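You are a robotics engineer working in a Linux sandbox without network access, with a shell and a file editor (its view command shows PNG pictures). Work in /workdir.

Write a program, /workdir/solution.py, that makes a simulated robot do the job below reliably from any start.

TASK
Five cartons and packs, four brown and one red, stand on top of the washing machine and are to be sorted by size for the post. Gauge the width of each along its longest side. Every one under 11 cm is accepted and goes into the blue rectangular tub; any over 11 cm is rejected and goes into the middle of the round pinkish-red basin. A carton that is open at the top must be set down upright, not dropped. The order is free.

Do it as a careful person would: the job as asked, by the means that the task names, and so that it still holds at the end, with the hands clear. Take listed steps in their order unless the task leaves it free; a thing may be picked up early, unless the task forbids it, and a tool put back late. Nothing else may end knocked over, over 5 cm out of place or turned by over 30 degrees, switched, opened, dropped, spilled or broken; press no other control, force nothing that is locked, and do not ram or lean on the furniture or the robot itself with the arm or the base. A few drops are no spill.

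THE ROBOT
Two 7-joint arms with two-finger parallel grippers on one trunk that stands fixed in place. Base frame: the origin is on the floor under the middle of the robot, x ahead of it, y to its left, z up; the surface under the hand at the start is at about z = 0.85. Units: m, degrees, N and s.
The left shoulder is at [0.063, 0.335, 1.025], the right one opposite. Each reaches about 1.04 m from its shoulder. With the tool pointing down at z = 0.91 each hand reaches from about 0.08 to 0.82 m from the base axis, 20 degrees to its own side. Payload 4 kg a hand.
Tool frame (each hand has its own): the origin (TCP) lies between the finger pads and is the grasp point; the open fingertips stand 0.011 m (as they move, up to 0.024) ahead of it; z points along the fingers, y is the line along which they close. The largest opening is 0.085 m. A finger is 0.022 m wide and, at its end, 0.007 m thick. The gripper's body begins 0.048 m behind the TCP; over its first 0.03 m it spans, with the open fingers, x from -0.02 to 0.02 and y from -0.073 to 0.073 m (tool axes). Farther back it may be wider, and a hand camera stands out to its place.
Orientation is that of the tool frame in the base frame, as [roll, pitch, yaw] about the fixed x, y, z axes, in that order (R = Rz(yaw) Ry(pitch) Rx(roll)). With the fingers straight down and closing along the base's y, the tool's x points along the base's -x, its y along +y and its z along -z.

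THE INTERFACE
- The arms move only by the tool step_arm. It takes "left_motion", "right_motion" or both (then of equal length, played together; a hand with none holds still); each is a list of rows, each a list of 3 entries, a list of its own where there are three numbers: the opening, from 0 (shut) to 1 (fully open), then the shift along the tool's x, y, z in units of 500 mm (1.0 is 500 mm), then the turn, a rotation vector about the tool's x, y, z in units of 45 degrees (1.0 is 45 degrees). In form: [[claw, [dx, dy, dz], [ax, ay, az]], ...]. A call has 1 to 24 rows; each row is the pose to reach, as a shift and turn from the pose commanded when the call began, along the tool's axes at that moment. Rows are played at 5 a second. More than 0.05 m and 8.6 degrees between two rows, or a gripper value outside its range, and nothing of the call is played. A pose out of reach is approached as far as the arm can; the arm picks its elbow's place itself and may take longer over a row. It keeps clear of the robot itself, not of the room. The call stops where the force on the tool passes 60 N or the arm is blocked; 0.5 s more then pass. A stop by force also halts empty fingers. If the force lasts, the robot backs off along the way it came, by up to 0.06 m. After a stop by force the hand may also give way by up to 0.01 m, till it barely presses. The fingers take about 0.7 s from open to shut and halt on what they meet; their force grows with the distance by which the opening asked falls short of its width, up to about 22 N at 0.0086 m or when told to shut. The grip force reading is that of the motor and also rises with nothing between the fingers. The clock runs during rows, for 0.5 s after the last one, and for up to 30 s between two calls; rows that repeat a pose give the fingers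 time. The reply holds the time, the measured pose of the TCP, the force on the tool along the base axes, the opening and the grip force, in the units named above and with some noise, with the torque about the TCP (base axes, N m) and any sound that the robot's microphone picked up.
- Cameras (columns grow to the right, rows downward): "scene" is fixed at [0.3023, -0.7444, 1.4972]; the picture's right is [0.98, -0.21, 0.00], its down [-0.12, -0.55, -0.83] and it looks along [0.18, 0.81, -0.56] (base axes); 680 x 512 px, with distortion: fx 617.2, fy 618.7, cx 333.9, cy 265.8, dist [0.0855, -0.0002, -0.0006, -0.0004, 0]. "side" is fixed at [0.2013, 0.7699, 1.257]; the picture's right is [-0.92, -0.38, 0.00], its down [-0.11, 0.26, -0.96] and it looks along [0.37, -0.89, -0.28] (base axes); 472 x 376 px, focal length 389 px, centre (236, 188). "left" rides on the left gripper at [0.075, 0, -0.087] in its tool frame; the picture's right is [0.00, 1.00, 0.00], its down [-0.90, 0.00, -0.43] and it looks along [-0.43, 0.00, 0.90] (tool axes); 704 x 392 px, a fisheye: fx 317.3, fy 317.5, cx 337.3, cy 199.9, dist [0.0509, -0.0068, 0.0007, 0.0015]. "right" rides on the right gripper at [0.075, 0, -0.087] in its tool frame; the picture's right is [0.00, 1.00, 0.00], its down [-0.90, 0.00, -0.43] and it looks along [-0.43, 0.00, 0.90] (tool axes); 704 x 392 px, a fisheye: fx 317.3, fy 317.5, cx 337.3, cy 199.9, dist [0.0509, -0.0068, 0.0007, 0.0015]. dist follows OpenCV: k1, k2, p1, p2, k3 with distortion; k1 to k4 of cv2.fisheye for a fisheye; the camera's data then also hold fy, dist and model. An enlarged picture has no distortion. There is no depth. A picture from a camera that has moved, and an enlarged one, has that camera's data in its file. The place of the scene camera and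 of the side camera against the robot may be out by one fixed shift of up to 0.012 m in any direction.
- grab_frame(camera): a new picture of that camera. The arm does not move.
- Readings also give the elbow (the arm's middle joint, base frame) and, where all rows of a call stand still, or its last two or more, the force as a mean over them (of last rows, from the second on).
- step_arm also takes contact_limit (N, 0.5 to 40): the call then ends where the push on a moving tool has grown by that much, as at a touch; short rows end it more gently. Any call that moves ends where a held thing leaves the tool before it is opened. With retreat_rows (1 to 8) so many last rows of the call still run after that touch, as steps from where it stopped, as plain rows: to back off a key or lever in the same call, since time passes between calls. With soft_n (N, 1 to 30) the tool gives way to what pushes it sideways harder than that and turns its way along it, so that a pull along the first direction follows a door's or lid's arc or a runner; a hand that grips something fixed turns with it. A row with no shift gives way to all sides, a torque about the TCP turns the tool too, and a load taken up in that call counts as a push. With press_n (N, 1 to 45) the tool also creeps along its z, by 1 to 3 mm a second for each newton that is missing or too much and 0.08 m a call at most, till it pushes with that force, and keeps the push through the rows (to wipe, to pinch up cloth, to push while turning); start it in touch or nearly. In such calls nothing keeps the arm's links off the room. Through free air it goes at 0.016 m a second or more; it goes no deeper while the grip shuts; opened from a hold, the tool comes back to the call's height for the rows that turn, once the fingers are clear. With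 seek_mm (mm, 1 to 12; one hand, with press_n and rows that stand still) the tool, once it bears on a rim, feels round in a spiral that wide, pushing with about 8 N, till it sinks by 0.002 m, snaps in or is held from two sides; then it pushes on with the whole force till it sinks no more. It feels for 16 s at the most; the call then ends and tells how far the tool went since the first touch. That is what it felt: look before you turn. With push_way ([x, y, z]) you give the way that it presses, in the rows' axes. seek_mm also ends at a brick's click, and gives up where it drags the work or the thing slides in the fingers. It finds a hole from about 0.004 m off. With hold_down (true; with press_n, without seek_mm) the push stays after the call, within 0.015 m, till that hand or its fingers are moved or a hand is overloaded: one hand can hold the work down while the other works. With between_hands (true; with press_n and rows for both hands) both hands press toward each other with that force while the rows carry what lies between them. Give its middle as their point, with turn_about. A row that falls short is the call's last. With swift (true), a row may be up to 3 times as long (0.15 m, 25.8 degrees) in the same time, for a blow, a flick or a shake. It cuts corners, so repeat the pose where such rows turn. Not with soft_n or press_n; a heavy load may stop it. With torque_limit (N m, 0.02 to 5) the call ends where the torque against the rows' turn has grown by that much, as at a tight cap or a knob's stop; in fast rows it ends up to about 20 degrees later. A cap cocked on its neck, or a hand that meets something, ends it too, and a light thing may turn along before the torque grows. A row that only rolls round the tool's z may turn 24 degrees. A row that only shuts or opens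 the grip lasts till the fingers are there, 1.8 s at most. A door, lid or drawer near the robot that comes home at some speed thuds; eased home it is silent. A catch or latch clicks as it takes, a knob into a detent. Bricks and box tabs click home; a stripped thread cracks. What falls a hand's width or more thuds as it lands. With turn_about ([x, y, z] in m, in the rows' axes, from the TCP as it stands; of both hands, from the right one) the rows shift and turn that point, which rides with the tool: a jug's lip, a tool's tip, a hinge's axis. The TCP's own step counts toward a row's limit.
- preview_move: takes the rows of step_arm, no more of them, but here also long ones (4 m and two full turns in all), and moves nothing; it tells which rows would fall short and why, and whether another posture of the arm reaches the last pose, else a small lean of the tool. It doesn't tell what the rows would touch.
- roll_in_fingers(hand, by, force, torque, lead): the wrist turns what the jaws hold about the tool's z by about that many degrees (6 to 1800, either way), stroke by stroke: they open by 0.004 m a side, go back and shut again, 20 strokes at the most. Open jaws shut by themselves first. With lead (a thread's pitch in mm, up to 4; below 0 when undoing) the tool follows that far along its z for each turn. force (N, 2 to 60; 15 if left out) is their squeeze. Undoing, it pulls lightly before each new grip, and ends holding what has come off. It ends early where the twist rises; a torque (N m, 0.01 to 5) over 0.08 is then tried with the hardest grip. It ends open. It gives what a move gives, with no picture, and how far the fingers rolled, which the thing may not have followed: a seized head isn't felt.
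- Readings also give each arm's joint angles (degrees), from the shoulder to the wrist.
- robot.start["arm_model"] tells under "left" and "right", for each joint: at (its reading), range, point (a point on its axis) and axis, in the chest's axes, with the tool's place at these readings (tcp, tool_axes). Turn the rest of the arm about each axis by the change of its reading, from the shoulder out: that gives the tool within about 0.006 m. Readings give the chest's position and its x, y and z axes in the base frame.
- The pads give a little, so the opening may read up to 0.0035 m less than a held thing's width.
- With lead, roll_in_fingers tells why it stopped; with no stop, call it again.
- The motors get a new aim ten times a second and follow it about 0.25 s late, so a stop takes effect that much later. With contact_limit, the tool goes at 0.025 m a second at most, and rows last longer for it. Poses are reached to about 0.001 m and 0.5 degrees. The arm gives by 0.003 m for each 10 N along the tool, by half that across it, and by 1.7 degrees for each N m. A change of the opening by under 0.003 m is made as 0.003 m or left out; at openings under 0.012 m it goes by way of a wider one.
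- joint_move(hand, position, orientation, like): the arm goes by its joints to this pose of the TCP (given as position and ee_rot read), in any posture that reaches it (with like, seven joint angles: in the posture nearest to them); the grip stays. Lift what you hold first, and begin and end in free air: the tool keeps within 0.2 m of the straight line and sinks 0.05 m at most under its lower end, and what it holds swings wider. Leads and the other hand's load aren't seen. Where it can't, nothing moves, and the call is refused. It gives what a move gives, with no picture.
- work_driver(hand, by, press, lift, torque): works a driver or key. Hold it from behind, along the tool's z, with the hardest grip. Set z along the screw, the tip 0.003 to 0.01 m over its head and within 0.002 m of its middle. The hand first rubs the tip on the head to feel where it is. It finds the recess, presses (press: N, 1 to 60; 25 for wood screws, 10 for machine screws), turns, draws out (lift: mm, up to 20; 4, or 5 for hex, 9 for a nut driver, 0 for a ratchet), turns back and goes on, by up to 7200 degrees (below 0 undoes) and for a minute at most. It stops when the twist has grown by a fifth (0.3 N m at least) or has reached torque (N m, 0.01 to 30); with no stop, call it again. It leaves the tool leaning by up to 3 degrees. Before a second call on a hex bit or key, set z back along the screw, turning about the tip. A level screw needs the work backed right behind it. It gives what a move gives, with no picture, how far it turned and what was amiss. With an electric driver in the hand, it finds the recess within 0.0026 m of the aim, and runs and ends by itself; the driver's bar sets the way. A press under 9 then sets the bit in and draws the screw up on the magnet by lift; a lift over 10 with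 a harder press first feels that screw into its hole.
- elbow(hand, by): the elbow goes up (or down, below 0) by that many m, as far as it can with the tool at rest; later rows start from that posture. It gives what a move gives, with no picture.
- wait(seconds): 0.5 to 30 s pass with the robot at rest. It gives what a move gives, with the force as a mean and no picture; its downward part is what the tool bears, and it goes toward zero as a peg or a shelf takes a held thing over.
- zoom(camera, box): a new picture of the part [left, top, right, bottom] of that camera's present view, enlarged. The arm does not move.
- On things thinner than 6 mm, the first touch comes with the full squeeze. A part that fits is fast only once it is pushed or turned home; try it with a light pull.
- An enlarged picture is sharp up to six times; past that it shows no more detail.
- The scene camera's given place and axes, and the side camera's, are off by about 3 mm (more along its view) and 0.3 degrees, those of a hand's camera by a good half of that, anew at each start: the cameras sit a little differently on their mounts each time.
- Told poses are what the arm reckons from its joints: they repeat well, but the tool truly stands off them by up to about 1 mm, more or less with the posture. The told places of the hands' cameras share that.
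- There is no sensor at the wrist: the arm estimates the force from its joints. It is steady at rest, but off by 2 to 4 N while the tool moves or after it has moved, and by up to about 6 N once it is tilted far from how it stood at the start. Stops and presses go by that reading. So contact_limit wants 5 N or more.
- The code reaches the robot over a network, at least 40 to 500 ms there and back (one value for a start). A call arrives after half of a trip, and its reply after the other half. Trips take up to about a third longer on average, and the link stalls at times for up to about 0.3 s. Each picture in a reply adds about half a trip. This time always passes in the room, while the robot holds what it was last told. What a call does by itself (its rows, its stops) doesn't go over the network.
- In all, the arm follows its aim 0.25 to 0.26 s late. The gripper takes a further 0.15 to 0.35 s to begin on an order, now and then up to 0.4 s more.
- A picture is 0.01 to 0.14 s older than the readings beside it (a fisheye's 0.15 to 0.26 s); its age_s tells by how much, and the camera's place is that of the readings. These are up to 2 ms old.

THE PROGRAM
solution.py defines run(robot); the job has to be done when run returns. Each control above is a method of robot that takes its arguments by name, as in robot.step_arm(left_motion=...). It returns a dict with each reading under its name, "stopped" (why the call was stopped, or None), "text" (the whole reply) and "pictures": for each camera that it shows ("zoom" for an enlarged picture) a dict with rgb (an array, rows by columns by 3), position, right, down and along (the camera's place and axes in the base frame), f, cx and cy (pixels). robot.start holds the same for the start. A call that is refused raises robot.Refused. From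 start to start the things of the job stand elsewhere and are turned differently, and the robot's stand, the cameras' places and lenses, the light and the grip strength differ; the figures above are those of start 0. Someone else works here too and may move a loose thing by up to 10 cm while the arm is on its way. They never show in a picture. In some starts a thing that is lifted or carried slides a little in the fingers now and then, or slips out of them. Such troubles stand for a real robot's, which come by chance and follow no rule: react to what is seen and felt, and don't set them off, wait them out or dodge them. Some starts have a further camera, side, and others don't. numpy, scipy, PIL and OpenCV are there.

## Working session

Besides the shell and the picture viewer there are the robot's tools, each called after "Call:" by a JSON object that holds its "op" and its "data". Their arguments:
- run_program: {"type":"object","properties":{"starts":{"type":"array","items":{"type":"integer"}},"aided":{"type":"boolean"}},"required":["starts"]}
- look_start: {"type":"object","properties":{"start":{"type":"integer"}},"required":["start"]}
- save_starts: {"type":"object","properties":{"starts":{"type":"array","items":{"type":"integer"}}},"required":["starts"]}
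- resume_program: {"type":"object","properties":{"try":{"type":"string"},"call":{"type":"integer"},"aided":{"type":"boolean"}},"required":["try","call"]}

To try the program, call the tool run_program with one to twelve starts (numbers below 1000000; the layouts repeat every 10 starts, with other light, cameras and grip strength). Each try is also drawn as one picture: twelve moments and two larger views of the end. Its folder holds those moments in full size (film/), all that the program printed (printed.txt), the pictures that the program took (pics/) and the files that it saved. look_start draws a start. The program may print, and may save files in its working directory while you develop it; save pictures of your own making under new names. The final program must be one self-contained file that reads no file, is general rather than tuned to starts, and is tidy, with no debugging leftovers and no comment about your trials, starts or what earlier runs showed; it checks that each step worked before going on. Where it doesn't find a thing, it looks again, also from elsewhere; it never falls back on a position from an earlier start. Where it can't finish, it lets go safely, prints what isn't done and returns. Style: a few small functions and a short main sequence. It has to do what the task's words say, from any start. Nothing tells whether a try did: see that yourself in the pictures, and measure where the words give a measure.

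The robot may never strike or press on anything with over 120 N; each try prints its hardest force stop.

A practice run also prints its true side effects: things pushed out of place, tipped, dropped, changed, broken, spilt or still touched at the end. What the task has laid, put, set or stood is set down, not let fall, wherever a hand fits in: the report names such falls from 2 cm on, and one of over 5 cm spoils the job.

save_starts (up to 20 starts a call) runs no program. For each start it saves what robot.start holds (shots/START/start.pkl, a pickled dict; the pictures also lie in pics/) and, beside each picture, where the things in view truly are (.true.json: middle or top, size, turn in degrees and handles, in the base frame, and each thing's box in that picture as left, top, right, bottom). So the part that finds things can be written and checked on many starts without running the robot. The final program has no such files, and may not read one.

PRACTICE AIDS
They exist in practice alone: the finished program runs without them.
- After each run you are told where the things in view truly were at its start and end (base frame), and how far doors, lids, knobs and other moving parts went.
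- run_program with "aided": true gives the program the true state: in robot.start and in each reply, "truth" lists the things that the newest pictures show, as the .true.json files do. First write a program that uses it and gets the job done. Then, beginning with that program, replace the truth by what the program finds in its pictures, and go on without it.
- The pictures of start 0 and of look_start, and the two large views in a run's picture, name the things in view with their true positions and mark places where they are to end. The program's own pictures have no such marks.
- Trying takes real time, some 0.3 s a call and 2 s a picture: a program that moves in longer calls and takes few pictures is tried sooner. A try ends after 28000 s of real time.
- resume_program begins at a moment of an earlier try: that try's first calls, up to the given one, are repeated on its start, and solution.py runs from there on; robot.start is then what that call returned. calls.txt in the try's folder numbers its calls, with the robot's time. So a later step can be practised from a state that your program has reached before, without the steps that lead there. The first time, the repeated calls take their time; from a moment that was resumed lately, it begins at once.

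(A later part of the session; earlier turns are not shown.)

```bash
cd /workdir && cat src/c_hand.py src/d_plan.py
```

```text
# ---------------------------------------------------------------- hands
# A pose is [x, y, z, heading, tilt]: the camera looks along the heading, the fingers lean that way by the tilt.

def axes(pose):
    return Rotation.from_euler("ZY", [pose[3], -pose[4]], degrees=True).as_matrix() * [-1, 1, -1]


def raised(pose, by):
    return pose + [0, 0, by, 0, 0]


def wrist(pose):
    return pose[:3] - WRIST * axes(pose)[:, 2]


def tip(opening):
    """How far the fingertips stand ahead of the TCP."""
    return np.sqrt(0.057 ** 2 - (opening / 2 - 0.005) ** 2) - 0.032


def gripper_parts(opening):
    """Boxes (low and high corner, tool frame) that hold the fingers, knuckles, body and fittings."""
    y, z = opening / 2, tip(opening)
    finger = [[[-0.011, y, z - 0.044], [0.011, y + 0.0135, z]],
              [[-0.020, y, z - 0.052], [0.020, y + 0.024, z - 0.044]],
              [[-0.020, y, -0.110], [0.020, y + 0.031, z - 0.052]]]
    body = [[[-0.038, -0.038, -0.200], [0.038, 0.038, -0.092]],
            [[-0.020, -y, -0.100], [0.020, y, -0.048]],
            [[-0.055, -0.018, -0.135], [-0.030, 0.018, -0.083]],
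            [[0.060, -0.015, -0.125], [0.102, 0.015, -0.078]]]
    return np.concatenate([finger, np.multiply(finger, [1, -1, 1]), body])


def gripper_points(pose, opening):
    """Points on each part of the gripper, in the base frame."""
    low, high = gripper_parts(opening).swapaxes(0, 1)[:, :, None]
    return pose[:3] + (low + list(product((0, 0.5, 1), repeat=3)) * (high - low)) @ axes(pose).T


class Hand:
    def __init__(self, robot, side):
        self.robot, self.side = robot, side
        self.sign = 1 if side == "left" else -1
        self.shoulder = SHOULDER * [1, self.sign, 1]
        self.asked = JAWS
        self.read(robot.start)

    def read(self, reply):
        position = reply[self.side + "_position"]
        self.axes = Rotation.from_euler("xyz", reply[self.side + "_ee_rot"], degrees=True).as_matrix()
        wound = self.bearing(position) + self.sign * (180 - reply[self.side + "_joint angles"][6])
        heading = wound + wrap(np.degrees(np.arctan2(-self.axes[0, 1], self.axes[1, 1])) - wound)
        tilt = np.degrees(np.arctan2(unit(heading) @ self.axes[:2, 2], -self.axes[2, 2]))
        self.pose = np.array([*position, heading, tilt])
        self.opening = reply[self.side + "_opening"]
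        self.squeeze = reply[self.side + "_finger_force"]

    def bearing(self, point):
        x, y = point[:2] - self.shoulder[:2]
        return np.degrees(np.arctan2(y, x))

    def mirrored(self, pose):
        """This hand's counterpart of a pose of the left hand."""
        return np.multiply(pose, [1, self.sign, 1, self.sign, 1])

    def unwind(self, pose):
        """The same pose with its heading counted within the last joint's range."""
        bearing = self.bearing(wrist(pose))
        return np.array([*pose[:3], bearing + self.sign * (self.sign * (pose[3] - bearing) % 360), pose[4]])

    def posture(self, pose):
        """Rough joint angles for a pose, with the elbow up."""
        arm, bearing = wrist(pose) - self.shoulder, self.bearing(wrist(pose))
        bend = np.arccos(np.clip((arm @ arm - UPPER ** 2 - FORE ** 2) / (2 * UPPER * FORE), -1, 1))
        lean = np.arccos(arm[2] / np.linalg.norm(arm)) - np.arctan2(np.sin(bend), UPPER / FORE + np.cos(bend))
        flex = np.arccos(np.r_[np.sin(lean + bend) * unit(bearing), np.cos(lean + bend)] @ axes(pose)[:, 2])
        return np.r_[-self.sign * bearing, np.degrees([lean, 0, bend, 0, flex]), 180 - self.sign * (pose[3] - bearing)]

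    def reaches(self, pose, roll_limit=158):
        bend, _, flex, roll = self.posture(pose)[3:]
        return 19 < bend < 135 and flex < 111 and abs(roll) < roll_limit

    def feasible(self, pose):
        """The pose, kept under the wall cabinet and drawn towards the shoulder till the arm reaches it."""
        x, _, z = wrist(pose)
        pose = raised(pose, -max(0, z - CABINET[1] - 5 * max(0, CABINET[0] - x)))
        outward = np.r_[unit(self.bearing(wrist(pose))), 0, 0, 0]
        nearer = (pose - by * outward for by in np.arange(0, 0.2, 0.003))
        return next((near for near in nearer if self.reaches(near, np.inf)), pose)

    def route(self, goals, step):
        """Poses for rows through the goals, eased at both ends."""
        stops = [self.pose, *goals]
        line = np.concatenate([np.linspace(a, b, 30)[1:] for a, b in zip(stops, stops[1:])])
        line = np.array([self.pose, *map(self.feasible, line)])
        moves = np.diff(line, axis=0)
        effort = np.maximum(np.linalg.norm(moves[:, :3], axis=1) / step, np.linalg.norm(moves[:, 3:], axis=1) / 7.5)
        done = np.r_[0, np.cumsum(effort + 1e-9)]
        pace = np.r_[0.4, np.ones(int(done[-1]) + 1), 0.4]
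        marks = np.cumsum(pace) / pace.sum() * done[-1]
        return np.stack([np.interp(marks, done, column) for column in line.T], axis=1)

    def rows(self, poses):
        return [[self.asked / JAWS, (self.axes.T @ (pose[:3] - self.pose[:3]) / 0.5).tolist(),
                 (Rotation.from_matrix(self.axes.T @ axes(pose)).as_rotvec(degrees=True) / 45).tolist()]
                for pose in poses]

    def move(self, *goals, step=0.04):
        stopped = play({self: self.route(goals, step)})
        if stopped:
            raise Trouble(f"the {self.side} hand did not get there ({stopped})")

    def lower(self, *goals, step, force):
        """Go gently through the goals or to a touch on the way; tells whether it got there."""
        return not play({self: self.route(goals, step)}, contact_limit=force)

    def retire(self, station):
        """Take the empty hand to a station high on its own side, by its joints where rows fall short."""
        goal = self.mirrored(station)
        if play({self: self.route([goal], 0.045)}) == "out of reach":
            turn = Rotation.from_matrix(axes(goal)).as_euler("xyz", degrees=True)
            with suppress(self.robot.Refused):
                self.read(self.robot.joint_move(hand=self.side, position=goal[:3].tolist(), orientation=turn.tolist(),
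                                                like=self.posture(goal).tolist()))

    def jaws(self, opening):
        self.asked = float(np.clip(opening, 0, JAWS))
        self.read(self.robot.step_arm(**{self.side + "_motion": [[self.asked / JAWS, [0, 0, 0], [0, 0, 0]]] * 4}))

    def holds(self):
        return self.squeeze > 2.0 and self.opening > self.asked + 0.0005

    def clench(self, tries):
        """Close step by step till the squeeze is firm, and no harder."""
        for _ in range(tries):
            if self.holds() and self.squeeze > 7:
                return
            self.jaws(self.asked - 0.0032)
        if not self.holds():
            raise Trouble("there is nothing between the fingers")

    def look(self, held=None):
        """A view from the hand's camera, less what the gripper and a held carton hide."""
        picture = self.robot.grab_frame(camera=self.side)["pictures"][self.side]
        hidden = list(gripper_points(self.pose, self.opening)[:7])
        return View(picture, hidden + ([replace(held, size=held.size + 0.008).corners()] if held else []))


def play(routes, **options):
    """Run the hands through their routes together; returns why they were stopped, if they were."""
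    count = max(map(len, routes.values()))
    robot = next(iter(routes)).robot
    for chunk in np.array_split(np.arange(count), -(-count // 22)):
        poses = {hand: route[np.minimum(chunk, len(route) - 1)] for hand, route in routes.items()}
        try:
            reply = robot.step_arm(**{hand.side + "_motion": hand.rows(poses[hand]) for hand in routes}, **options)
        except robot.Refused:
            return "refused"
        for hand in routes:
            hand.read(reply)
        if reply["stopped"]:
            return reply["stopped"]
        if any(np.linalg.norm((hand.pose - poses[hand][-1]) / [1, 1, 1, 600, 600]) > 0.008 for hand in routes):
            return "out of reach"
    return None

# ---------------------------------------------------------------- planning

class Grip:
    """A way to hold a carton across one side: the pads on its middle, the gripper's body above its top."""

    def __init__(self, hand, carton, turn, tilt, play):
        self.hand, self.turn, self.tilt, self.play = hand, turn, tilt, play
        self.width = carton.size[1 if turn % 180 == 0 else 0]
        self.spread = min(JAWS, self.width + play)
        cos, sin = unit(tilt)
        ahead = tip(min(self.width, JAWS))
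        tips = ahead * cos + 0.011 * abs(sin)
        depth = 0.029 if carton.kind == "red" else 0.024 * cos - 0.012 * abs(sin)
        self.height = max(tips + 0.007, carton.size[2] - depth)
        self.offset = (min(carton.size[2] - self.height + tips, 0.037) / 2 - ahead) * sin

    def pose(self, carton):
        heading = carton.yaw + self.turn
        xy = carton.xy + self.offset * unit(heading)
        return self.hand.unwind(np.array([*xy, carton.base + self.height, heading, self.tilt]))

    def above(self, carton, by):
        """The pose with the TCP this far above the carton's top."""
        return raised(self.pose(carton), carton.size[2] + by - self.height)

    def hover(self, carton):
        """The pose with the open fingers well above everything that stands on the top."""
        return self.above(carton, max(TOP + 0.14 - carton.top, 0.07))

    def room(self, carton, things, opening):
        return room(gripper_points(self.pose(carton), opening).reshape(-1, 3), things)

    def held(self, carton):
        """The carton where the hand has it now."""
        x, y, z, heading, _ = self.hand.pose
        return replace(carton, xy=[x, y] - self.offset * unit(heading), yaw=heading - self.turn, base=z - self.height)


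def grips(carton, hands, tilts, plays=(0.022, 0.014)):
    every = [Grip(hand, carton, *way) for hand in hands for way in product((0, 90, 180, 270), tilts, plays)]
    return [grip for grip in every if grip.width < JAWS - 0.008]


def turned_round(spot):
    return [spot, replace(spot, yaw=spot.yaw + 180)]


def tub_spots(carton, scene):
    """Places in the tub, best first: crosswise in a close row on its floor, then on top of low cartons."""
    tub, packed = scene.tub, scene.packed
    towards = tub.local(packed[0].xy)[0] if packed else unit(tub.yaw) @ [1, -0.5]
    spots = []
    for along, turn in product(np.arange(0.07, -0.07, -0.001) * np.copysign(1, towards), (90, 0)):
        spot = replace(carton, xy=tub.xy + along * unit(tub.yaw), yaw=tub.yaw + turn, base=TOP + FLOOR)
        under = [thing for thing in packed if thing.outside(spot.sole()[:, :2]).min() < 0.002]
        spot.base = max([thing.top for thing in under], default=spot.base)
        if tub.gap(spot.sole()) < 0.003 or spot.base > tub.top - 0.002:
            continue
        if not under:
            spots.append((turn == 0, spot))
            continue
        bearers = [thing for thing in under if thing.top > spot.base - 0.006]
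        borne = np.mean(np.min([thing.outside(spot.sole()[:, :2]) for thing in bearers], axis=0) < 0.004)
        space = min(room(spot.sole(), [tub] + [thing for thing in packed if thing not in under]), 0.025)
        if borne > 0.6:
            spots.append((20 * (spot.base - TOP) + 0.2 * (1 - borne) + 0.05 * (turn == 0) - space, spot))
    return [spot for _, spot in sorted(spots, key=lambda pair: pair[0])]


def way_in(grip, spot, scene):
    """A place next to the spot where the carton can come down with more room past the edges round it."""
    taller = [thing for thing in scene.others() if thing.top > spot.base + 0.008]
    shifts = sorted(np.linspace(-0.01, 0.01, 11), key=abs)
    return max((replace(spot, xy=spot.xy + shift * unit(scene.tub.yaw)) for shift in shifts),
               key=lambda way: min(room(way.sole(), taller), grip.room(way, taller, grip.width) + 0.007, 0.013))


def can_set(grip, spot, things):
    """Whether the hand reaches the spot and has room there to let go."""
    pose = grip.pose(spot)
    rim = max([thing.top for thing in things if thing.outside(spot.xy) < 0], default=spot.base)
    return (grip.hand.reaches(pose) and grip.hand.reaches(raised(pose, rim + 0.03 - spot.base))
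            and grip.room(spot, things, grip.width + 0.007) > 0.0)


def basin_spot(carton, grip, basin):
    """The middle of the basin, with the fingers leaning away from the shoulder."""
    heading = grip.hand.bearing(basin.xy) + 180
    return replace(carton, xy=basin.xy, yaw=heading - grip.turn, base=TOP + 0.015)


def final_spot(carton, grip, scene):
    """Where this grip can leave the carton for good, or None."""
    if carton.size.max() > LIMIT:
        spot = basin_spot(carton, grip, scene.basin)
        return spot if grip.hand.reaches(raised(grip.pose(spot), 0.03)) else None
    things = scene.others(carton)
    for spot in tub_spots(carton, scene):
        if any(can_set(g, spot, things) for g in grips(carton, scene.hands, [0], [0])):
            options = [s for s in turned_round(spot) if can_set(grip, s, things)]
            return min(options, key=lambda s: abs(grip.pose(s)[3] - grip.pose(carton)[3]), default=None)
    return None


def open_spots(carton, grip, scene):
    """Bare places within easy reach of both hands, to set the carton down for another grip."""
    things = scene.others(carton)
    places = np.array(list(product(np.arange(0.44, 0.60, 0.02), np.arange(-0.10, 0.11, 0.02))))
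    free = np.min([thing.outside(places) for thing in things] + [places[:, 0] - scene.top[0, 0] + 0.015], axis=0)
    free = np.minimum(free, 0.09) - 0.05 * np.linalg.norm(places - carton.xy, axis=1)
    for xy, turn in product(places[np.argsort(-free)[:20]], (0, 45, -45, 90, -90)):
        spot = replace(carton, xy=xy, yaw=carton.yaw + turn, base=TOP)
        if can_set(grip, spot, things) and room(spot.sole(), things) > 0.02:
            yield spot


def grip_cost(carton, grip, scene):
    """Low for tall cartons, upright fingers, room all round and a way that has not failed before."""
    pose, space = grip.pose(carton), grip.room(carton, scene.others(carton), grip.spread)
    cost = 0.02 * abs(grip.tilt) + abs(pose[3] - grip.hand.pose[3]) / 1800 - 20 * grip.play
    cost += 800 * max(0, 0.008 - space) + 10 * max(0, 0.03 - space) - 8 * (carton.size[2] > 0.04)
    for failed in scene.failures:
        alike = np.abs(pose - failed) < [0.02, 0.02, 0.02, 20, 8]
        cost += alike[:3].all() + 2 * alike.all()
    if carton.size.max() > LIMIT:
        cost += 5 * (np.linalg.norm(scene.basin.xy - grip.hand.shoulder[:2]) - 0.9)
    return cost


def choose(scene):
    """The next carton and its grip; one that takes it straight to its place, where there is one."""
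    options = [(grip_cost(carton, grip, scene), carton, grip) for carton in scene.waiting
               for grip in grips(carton, scene.hands, (-30, -35, 0) if carton.size.max() > LIMIT else (0, -20, 20, -30))
               if grip.hand.reaches(grip.pose(carton)) and grip.hand.reaches(grip.hover(carton))]
    best, plan = np.inf, None
    for cost, carton, grip in sorted(options, key=lambda option: option[0]):
        if cost > best:
            break
        spot = final_spot(carton, grip, scene)
        if spot is None:
            cost, spot = cost + 1.5 + grip.width, next(open_spots(carton, grip, scene), None)
        if spot is not None and cost < best:
            best, plan = cost, (carton, grip)
    return plan
```

```bash
cd /workdir && cat src/e_job.py src/dev.py chk.py
```

```text
# ---------------------------------------------------------------- the job

CARTONS = {"red": 1, "brown": 4}
LOOKOUTS = [[0.40, 0.12, 1.16, 295, 8], [0.47, 0.34, 1.15, 295, 12], [0.48, 0.24, 1.08, 190, 0], [0.52, 0.17, 1.04, 300, 15]]
PARKED = [0.30, 0.48, 1.15, 295, 0]


class Scene:
    """What is known of the top and of the things on it."""

    def __init__(self, robot):
        self.hands = [Hand(robot, side) for side in ("left", "right")]
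        self.top = self.tub = self.basin = None
        self.waiting, self.packed, self.rejected, self.failures = [], [], [], []

    def others(self, carton=None):
        return [thing for thing in (self.tub, self.basin, *self.waiting, *self.packed) if thing is not carton]

    def missing(self, kind):
        return CARTONS[kind] - sum(carton.kind == kind for carton in self.waiting + self.packed + self.rejected)

    def note_tub(self, tub):
        """Take the tub's place as seen; if it was moved, the cartons in it went along."""
        if self.packed and shifted(self.tub, tub) > 0.008:
            turn = wrap(tub.yaw - self.tub.yaw, 180)
            self.packed = [replace(carton, xy=tub.xy + (carton.xy - self.tub.xy) @ frame(turn), yaw=carton.yaw + turn)
                           for carton in self.packed]
        self.tub = tub

    def survey(self):
        """Look the top over with both hands, from more places while something is not accounted for."""
        views, self.waiting = [], []
        for lookout in LOOKOUTS:
            if play({hand: hand.route([hand.mirrored(lookout)], 0.045) for hand in self.hands}):
                for hand in self.hands:
                    hand.retire(lookout)
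            views += [hand.look() for hand in self.hands]
            if len(views) > 2 and self.interpret(views):
                return
        if self.tub and self.basin:
            self.search_bowls(views)

    def interpret(self, views):
        """Find the containers and the cartons that are not sorted yet; tells whether all are accounted for."""
        self.top = outline(views) if self.top is None else self.top
        tub, basin = (find_bowl(kind, [view.vote(self.top) for view in views]) for kind in BOWLS)
        self.waiting = []
        if tub is None or basin is None:
            return False
        self.note_tub(tub)
        self.basin = basin
        cover(views, [basin], ["red", "mouth"])
        cover(views, self.packed)
        cover(views, [tub], ["lit"])
        for kind, clue in (("red", "red"), ("brown", "lit")):
            found = find_cartons(kind, clue, views, self.missing(kind))
            self.waiting += [carton for carton in found if tub.outside(carton.xy) > 0 or carton.size.max() > LIMIT]
        return not any(self.missing(kind) for kind in CARTONS)

    def search_bowls(self, views):
        """Note the cartons that have slipped out of the fingers into their own container."""
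        cover([view.vote(self.top) for view in views], self.waiting + self.packed)
        for kind, clue in (("red", "mouth"), ("brown", "brown")):
            for carton in find_cartons(kind, clue, views, self.missing(kind), TOP + FLOOR):
                self.file(carton)

    def file(self, carton):
        """Count the carton as sorted if it lies where its size sends it; tells whether it does."""
        if carton.size.max() > LIMIT:
            bowl, group, inside = self.basin, self.rejected, np.linalg.norm(carton.xy - self.basin.xy) < 0.03
        else:
            bowl, group, inside = self.tub, self.packed, self.tub.outside(carton.xy) < -0.015
        if inside:
            group.append(carton)
            print(f"a {carton.kind} carton of {100 * carton.size.max():.1f} cm is in the {bowl.kind}")
        return inside

    def close_view(self, hand, carton, held=False):
        """The hand's view of a carton, with the other cartons beside it left out."""
        view = hand.look(carton if held else None).vote(self.top)
        cover([view], [thing for thing in self.waiting + self.packed if thing.top > carton.base + 0.008])
        cover([view], self.packed, ["tub"])
        return [view]


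def shifted(thing, seen):
    """How far the ends of a thing have gone."""
    turn = wrap(seen.yaw - thing.yaw, 180) * (thing.kind != "basin")
    return np.hypot(np.linalg.norm(seen.xy - thing.xy), np.radians(turn) * thing.size[0] / 2)


def find_again(thing, views, slack, least=0.3, sides=0):
    """The thing as these views show it; it has to be about where it was."""
    seen = fit(thing, views, 0.003, sides)
    if shifted(thing, seen) > slack or agreement(seen, views) < least:
        raise Trouble(f"the {thing.kind} {'' if thing.hollow else 'carton '}is not where it was expected")
    return seen


def reach_for(scene, carton, grip):
    """Bring the open fingers round the carton, looking on the way and gauging it from close by."""
    hand = grip.hand
    hand.asked = grip.spread
    hand.move(grip.hover(carton))
    carton = find_again(carton, scene.close_view(hand, carton), 0.015)
    if not hand.lower(grip.above(carton, 0.035), step=0.005, force=10):
        raise Trouble("something is in the way of the hand")
    carton = find_again(carton, scene.close_view(hand, carton), 0.008, sides=2)
    grip = Grip(hand, carton, grip.turn, grip.tilt, grip.play)
    hand.asked = grip.spread
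    hand.lower(grip.above(carton, 0.025), step=0.003, force=8)
    hand.lower(grip.pose(carton), step=0.002, force=8)
    if hand.pose[2] > grip.pose(carton)[2] + 0.003:
        raise Trouble("the fingers touched something on their way down")
    find_again(carton, scene.close_view(hand, carton), 0.010, least=-1)
    return carton, grip


def take(carton, grip):
    """Grip the carton; the width that the fingers feel corrects its gauge."""
    hand = grip.hand
    hand.jaws(grip.width - 0.001)
    hand.clench(4)
    more = hand.opening + 0.001 - grip.width
    if abs(more) > 0.012:
        raise Trouble("the fingers do not feel the width that was seen")
    grip.width += more
    return replace(carton, size=carton.size + [more, more, 0])


def carry(scene, grip, spot):
    """Lift the carton over what stands on the way and bring it above the spot."""
    hand = grip.hand
    way = hand.route([grip.pose(replace(spot, base=TOP + 0.1))], 0.02)[:, :2]
    level = max([spot.base + 0.02] + [thing.top for thing in scene.others() if thing.outside(way).min() < 0.1]) + 0.02
    over = grip.pose(replace(spot, base=level))
    for goal in (raised(hand.pose, max(0, over[2] - hand.pose[2])), over):
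        hand.move(goal, step=0.028)
        hand.clench(1)


def touch_down(scene, grip, spot):
    """Lower the carton till it bears, and return it as it stands then."""
    hand, goal, way = grip.hand, grip.pose(spot), grip.pose(way_in(grip, spot, scene))
    if hand.lower(raised(way, hand.pose[2] - way[2]), raised(way, 0.012), step=0.005, force=8):
        hand.lower(raised(goal, 0.006), raised(goal, TOP - 0.005 - spot.base), step=0.002, force=5)
    if not hand.holds():
        raise Trouble("the carton has left the fingers")
    return grip.held(spot)


def let_go(hand):
    """Open the fingers a little and rise clear of everything; knuckles that jam on a rim are freed first."""
    free = min(JAWS, hand.opening + 0.008)
    hand.jaws(free)
    if hand.opening < free - 0.003:
        hand.jaws(hand.opening - 0.004)
        hand.move(raised(hand.pose, 0.007), step=0.004)
        hand.jaws(free)
    hand.move(raised(hand.pose, max(0, TOP + 0.14 - hand.pose[2])), step=0.02)


def deliver(scene, grip, spot):
    """Bring the held carton to its spot, and see that it lies there."""
    hand = grip.hand
    bowl = next((thing for thing in (scene.tub, scene.basin) if thing.outside(spot.xy) < 0), None)
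    carry(scene, grip, spot)
    if bowl:
        find_again(bowl, scene.close_view(hand, grip.held(spot), held=True), 0.027, least=0.15)
    carton = touch_down(scene, grip, spot)
    if carton.base > spot.base + 0.025:
        raise Trouble("something is in the way of the carton")
    let_go(hand)
    seen = find_again(carton, scene.close_view(hand, carton), 0.025, least=0.15)
    if bowl and not scene.file(seen if shifted(carton, seen) > 0.012 else carton):
        raise Trouble(f"the carton did not come to lie well in the {bowl.kind}")


def put_back(scene, grip, carton):
    """Bring a carton that is still held down where it was taken, or else on another bare place."""
    for spot in [carton, *islice(open_spots(carton, grip, scene), 0, 40, 15)]:
        with suppress(Trouble):
            carry(scene, grip, spot)
            if touch_down(scene, grip, spot).base < spot.base + 0.025:
                return
        if not grip.hand.holds():
            return
    grip.hand.lower(grip.pose(replace(grip.held(carton), base=TOP - 0.005)), step=0.003, force=6)


def transfer(scene, carton, grip):
    hand = grip.hand
    scene.waiting.remove(carton)
    next(idle for idle in scene.hands if idle is not hand).retire(PARKED)
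    carton, grip = reach_for(scene, carton, grip)
    carton = take(carton, grip)
    try:
        deliver(scene, grip, final_spot(carton, grip, scene) or next(open_spots(carton, grip, scene), carton))
    except Trouble:
        if hand.holds():
            put_back(scene, grip, carton)
        raise


def withdraw(hand):
    """Let go and go back to the hand's own side."""
    if hand.pose[2] < TOP + 0.135:
        with suppress(Trouble):
            let_go(hand)
    hand.asked = JAWS
    hand.retire(LOOKOUTS[0])


def report(scene):
    for kind, count in CARTONS.items():
        left = count - sum(carton.kind == kind for carton in scene.packed + scene.rejected)
        if left:
            print(f"not done: {left} {kind} of {count} not sorted")


def run(robot):
    scene = Scene(robot)
    for _ in range(20):
        plan = None
        try:
            scene.survey()
            plan = choose(scene)
            if plan is None:
                break
            transfer(scene, *plan)
        except Trouble as trouble:
            print(trouble)
            if plan:
                scene.failures.append(plan[1].pose(plan[0]))
        if plan:
            withdraw(plan[1].hand)
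    report(scene)

# ---- development logging
import pickle, time, builtins
LOG=[]; TRUE={}
np.set_printoptions(suppress=True,precision=4,linewidth=200)
DET=open('details.txt','a')
def note(*a): builtins.print(*a,file=DET,flush=True)
def print(*a): note('##',*a); (builtins.print(*a) if ' is in the ' not in str(a[0]) else None)
NAMES={'tea box':'red','plastic tub':'tub','plastic basin':'basin','bean seed box':'brown','pea seed box':'brown','carrot seed box':'brown','poppy seed parcel':'brown'}
def _truth(r,tag):
    tr=r.get('truth') or []; tr=tr['things'] if isinstance(tr,dict) else tr
    for t in tr:
        if t['name'] in NAMES:
            o=TRUE.get(t['name'])
            if o and (np.abs(np.subtract(o['centre'],t['centre'])).max()>.002 or abs(o['tilt']-t['tilt'])>1): note('   truth',tag,t['name'],o['centre'],o['yaw'],'->',t['centre'],t['yaw'],'tilt',t['tilt'],t['foot_top_z'])
            TRUE[t['name']]=t
class Spy:
    def __init__(s,r): s.r=r; s.start=r.start; s.Refused=r.Refused; s.last={}; s.t=0
    def step_arm(s,**k):
        r=s.r.step_arm(**k); s.last=r; s.t=r['t']
        sd='left' if 'left_motion' in k else 'right'
        import inspect; who=[f.function for f in inspect.stack()[1:6] if f.function not in('play','move','lower','<genexpr>','step_arm')]
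        note('     %6.1f'%r['t'],'/'.join(who[:2]),sd[0],len(k[sd+'_motion']),r[sd+'_position'],'ask %.4f open'%(k[sd+'_motion'][-1][0]*.085),r[sd+'_opening'],'sq',r[sd+'_finger_force'],'F',r[sd+'_contact_force'],'J',np.round(r[sd+'_joint angles']).astype(int).tolist(),(r['stopped'] or '')[:70],*[l for l in r['text'].split('\n') if 'sound' in l or 'hear' in l or 'out of reach' in l or 'thud' in l])
        return r
    def joint_move(s,**k):
        note('JOINT MOVE',k); r=s.r.joint_move(**k); note(r[k['hand']+'_joint angles'],r['stopped']); return r
    def grab_frame(s,camera):
        import inspect; tag=[f.function for f in inspect.stack()[1:6] if f.function not in('look','close_view','<listcomp>')][0]
        r=s.r.grab_frame(camera=camera); _truth(r,tag); h=inspect.stack()[1].frame.f_locals['self']
        p=dict(r['pictures'][camera]); p['rgb']=cv2.imencode('.png',p['rgb'])[1]
        LOG.append(dict(tag=tag,side=camera,pic=p,pose=h.pose.copy(),opening=h.opening,truth=dict(TRUE)))
        return r
def _err(f):
    best=None
    for n,t in TRUE.items():
        if NAMES[n]==f.kind:
            d=np.array(t['centre'][:2]); e=np.linalg.norm(d-f.xy)+abs(t['foot_top_z'][0]-f.base)
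            if best is None or e<best[0]: best=(e,n,np.round((f.xy-d)*1000),round(wrap(f.yaw-t['yaw'],90),1))
    return ('%s xy %s yaw %.0f size %s base %.3f'%(f.kind,np.round(f.xy,3),f.yaw,np.round(f.size*1000),f.base))+(' | %s err %s %s'%best[1:] if best else '')
_fa=find_again
def find_again(thing,views,slack,least=0.3,sides=0):
    seen=fit(thing,views,0.003,sides); note('   look',len(LOG)-1,LOG[-1]['tag'],_err(seen),'shift %.1f/%.0f agree %.2f'%(shifted(thing,seen)*1000,slack*1000,agreement(seen,views)))
    return _fa(thing,views,slack,least,sides)
_ch=choose
def choose(scene):
    note('survey',len(LOG)-1,'top',scene.top[0],'missing',[scene.missing(k) for k in CARTONS])
    for t in scene.others(): t and note('    ',_err(t),'packed'*(t in scene.packed))
    t0=time.process_time(); p=_ch(scene)
    if p: note('PLAN',_err(p[0]),p[1].hand.side,p[1].turn,p[1].tilt,p[1].play,'room %.3f'%p[1].room(p[0],scene.others(p[0]),p[1].spread),'cpu %.1f'%(time.process_time()-t0))
    return p
_run=run
def run(robot):
    try: _run(Spy(robot))
    finally: pickle.dump(LOG,open('log.pkl','wb'))
import sys,glob,re
for d in sorted(sum([glob.glob(f'runs/{a}*') for a in sys.argv[1:]],[])):
    T=open(d+'/details.txt').read().split('\n')
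    J=[list(map(int,m.group(1).split(','))) for l in T if (m:=re.search(r' J \[(.*?)\]',l))]
    ag=[(float(l.split()[-1]),l.split()[1]) for l in T if l.startswith('   look') and '/10 ' not in l]
    sh=[(float(m.group(1))/float(m.group(2)),l.split()[1]) for l in T if (m:=re.search(r'shift ([\d.]+)/(\d+)',l))]
    print(d[5:],'plans',sum(l.startswith('PLAN') for l in T),'|j3|',max(abs(j[2]) for j in J),'j4',min(j[3] for j in J),'j6',max(j[5] for j in J),'minagree',min(ag),'maxshift',['%.2f@%s'%x for x in sorted(sh)[-2:]],
      'tilt',max([int(m.group(1)) for l in T if 'truth' in l and (m:=re.search(r'tilt (\d+)',l))]),[l[3:60] for l in T if l.startswith('##') and ' is in the ' not in l.replace('is in the way','')],'JM'*any('JOINT' in l for l in T),[l[-80:] for l in T if 'thud' in l or 'out of reach' in l][:2])
```

```bash
cd /workdir && python chk.py 016; ls runs | tail -12; grep -v "^     *[0-9]*\.[0-9] " runs/016_start46/details.txt | tail -40
```

```text
016_start39 plans 6 |j3| 61 j4 18 j6 108 minagree (0.43, '39') maxshift ['0.46@21', '5.06@4'] tilt 1 ['the brown carton is not where it was expected']  []
016_start40 plans 9 |j3| 61 j4 21 j6 101 minagree (0.33, '48') maxshift ['2.81@34', '5.54@16'] tilt 0 ['the brown carton is not where it was expected', 'the red carton is not where it was expected', 'the brown carton is not where it was expected', 'the brown carton is not where it was expected']  []
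016_start41 plans 6 |j3| 51 j4 26 j6 103 minagree (0.34, '49') maxshift ['0.29@40', '4.74@23'] tilt 1 ['the brown carton is not where it was expected']  []
016_start42 plans 5 |j3| 150 j4 32 j6 102 minagree (0.42, '35') maxshift ['0.33@13', '0.49@16'] tilt 1 []  []
016_start43 plans 6 |j3| 67 j4 24 j6 100 minagree (0.36, '26') maxshift ['0.29@16', '8.60@41'] tilt 1 ['the brown carton is not where it was expected']  []
016_start44 plans 5 |j3| 53 j4 21 j6 101 minagree (0.38, '34') maxshift ['0.29@14', '0.36@16'] tilt 1 []  []
016_start45 plans 5 |j3| 45 j4 29 j6 106 minagree (0.36, '26') maxshift ['0.25@14', '0.25@22'] tilt 1 []  []
016_start46 plans 6 |j3| 46 j4 36 j6 105 minagree (0.34, '49') maxshift ['1.22@50', '7.70@23'] tilt 1 ['the brown carton is not where it was expected', 'the brown carton is not where it was expected', 'not done: 1 brown of 4 not sorted']  []
016_start47 plans 9 |j3| 48 j4 18 j6 100 minagree (0.08, '21') maxshift ['0.87@4', '7.09@27'] tilt 1 ['the fingers do not feel the width that was seen', 'the fingers do not feel the width that was seen', 'the brown carton is not where it was expected', 'the brown carton is not where it was expected']  []
016_start48 plans 5 |j3| 54 j4 28 j6 100 minagree (0.27, '26') maxshift ['0.33@13', '0.35@16'] tilt 1 []  []
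016_start49 plans 7 |j3| 46 j4 16 j6 101 minagree (0.32, '34') maxshift ['0.39@40', '0.43@30'] tilt 4 []  []
015_start39
016_start39
016_start40
016_start41
016_start42
016_start43
016_start44
016_start45
016_start46
016_start47
016_start48
016_start49
## a brown carton of 7.0 cm is in the tub
survey 36 top [ 0.397 -0.33 ] missing [0, 0]
     tub xy [ 0.549 -0.232] yaw 84 size [200. 140.  55.] base 0.850 | plastic tub err [ 0. -2.] 0.6 
     basin xy [0.804 0.064] yaw 116 size [240. 240.  99.] base 0.850 | plastic basin err [ 1. -0.] 25.9 
     brown xy [0.591 0.098] yaw 167 size [67. 50. 18.] base 0.850 | carrot seed box err [ 1. -2.] -0.3 
     brown xy [0.595 0.238] yaw 171 size [69. 51. 18.] base 0.850 | pea seed box err [-0. -2.] -0.3 
     brown xy [ 0.542 -0.293] yaw -367 size [73. 50. 68.] base 0.855 | poppy seed parcel err [-1. -1.] 0.3 packed
     brown xy [ 0.548 -0.24 ] yaw -187 size [70. 52. 17.] base 0.855 | bean seed box err [-1.  1.] -0.2 packed
PLAN brown xy [0.595 0.238] yaw 171 size [69. 51. 18.] base 0.850 | pea seed box err [-0. -2.] -0.3 left 90 -20 0.022 room 0.059 cpu 1.0
   look 37 reach_for brown xy [0.595 0.24 ] yaw 170 size [69. 51. 18.] base 0.850 | pea seed box err [0. 0.] -0.5 shift 2.4/15 agree 0.66
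   look 38 reach_for brown xy [0.595 0.24 ] yaw 171 size [69. 51. 18.] base 0.850 | pea seed box err [-0. -0.] -0.3 shift 0.8/8 agree 0.66
   look 39 reach_for brown xy [0.594 0.24 ] yaw 171 size [69. 51. 18.] base 0.850 | pea seed box err [-1.  0.] -0.2 shift 0.1/10 agree 0.65
   truth deliver pea seed box [0.595, 0.24, 0.86] 81.0 -> [0.554, -0.186, 0.951] -96.0 tilt 0 [0.941, 0.962]
   look 40 deliver tub xy [ 0.55  -0.229] yaw 83 size [200. 140.  55.] base 0.850 | plastic tub err [1. 1.] 0.0 shift 3.4/27 agree 0.41
   truth deliver pea seed box [0.554, -0.186, 0.951] -96.0 -> [0.554, -0.186, 0.864] -96.0 tilt 0 [0.854, 0.874]
   look 41 deliver brown xy [ 0.554 -0.188] yaw -7 size [70. 52. 18.] base 0.855 | pea seed box err [ 0. -2.] -0.8 shift 2.9/25 agree 0.49
## a brown carton of 7.0 cm is in the tub
survey 45 top [ 0.397 -0.33 ] missing [0, 0]
     tub xy [ 0.549 -0.233] yaw 83 size [200. 140.  55.] base 0.850 | plastic tub err [ 0. -3.] 0.3 
     basin xy [0.804 0.064] yaw 55 size [240. 240.  99.] base 0.850 | plastic basin err [ 1. -0.] -34.9 
     brown xy [0.59  0.098] yaw 167 size [68. 49. 18.] base 0.850 | carrot seed box err [ 0. -2.] -0.0 
     brown xy [ 0.542 -0.293] yaw -367 size [73. 50. 68.] base 0.855 | poppy seed parcel err [-1. -1.] 0.3 packed
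     brown xy [ 0.548 -0.24 ] yaw -187 size [70. 52. 17.] base 0.855 | bean seed box err [-1.  1.] -0.2 packed
     brown xy [ 0.554 -0.186] yaw -7 size [70. 52. 18.] base 0.855 | pea seed box err [0. 0.] -0.6 packed
PLAN brown xy [0.59  0.098] yaw 167 size [68. 49. 18.] base 0.850 | carrot seed box err [ 0. -2.] -0.0 right 270 20 0.022 room 0.023 cpu 0.8
   look 46 reach_for brown xy [0.591 0.101] yaw 167 size [68. 49. 18.] base 0.850 | carrot seed box err [1. 1.] -0.1 shift 2.9/15 agree 0.68
   look 47 reach_for brown xy [0.59 0.1 ] yaw 167 size [68. 50. 18.] base 0.850 | carrot seed box err [ 0. -0.] -0.2 shift 1.3/8 agree 0.71
   look 48 reach_for brown xy [0.59 0.1 ] yaw 167 size [68. 50. 18.] base 0.850 | carrot seed box err [-0. -0.] -0.2 shift 0.7/10 agree 0.72
   truth deliver carrot seed box [0.59, 0.1, 0.86] -103.0 -> [0.548, -0.239, 0.979] -97.0 tilt 0 [0.969, 0.989]
   look 49 deliver tub xy [ 0.55  -0.227] yaw 83 size [200. 140.  55.] base 0.850 | plastic tub err [1. 3.] 0.2 shift 5.6/27 agree 0.34
   truth deliver carrot seed box [0.548, -0.239, 0.979] -97.0 -> [0.549, -0.24, 0.884] -97.0 tilt 0 [0.874, 0.894]
   look 50 deliver brown xy [ 0.552 -0.209] yaw -546 size [70. 52. 18.] base 0.874 | carrot seed box err [ 3. 31.] 1.4 shift 30.6/25 agree 0.48
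## the brown carton is not where it was expected
survey 58 top [ 0.397 -0.33 ] missing [0, 1]
     tub xy [ 0.55  -0.233] yaw 82 size [200. 140.  55.] base 0.850 | plastic tub err [ 1. -3.] -0.6 
     basin xy [0.803 0.063] yaw 65 size [240. 240.  99.] base 0.850 | plastic basin err [-0. -1.] -25.1 
     brown xy [ 0.542 -0.293] yaw -367 size [73. 50. 68.] base 0.855 | poppy seed parcel err [-1. -1.] 0.3 packed
     brown xy [ 0.548 -0.24 ] yaw -187 size [70. 52. 17.] base 0.855 | bean seed box err [-1.  1.] -0.2 packed
     brown xy [ 0.554 -0.186] yaw -7 size [70. 52. 18.] base 0.855 | pea seed box err [0. 0.] -0.6 packed
## not done: 1 brown of 4 not sorted
```

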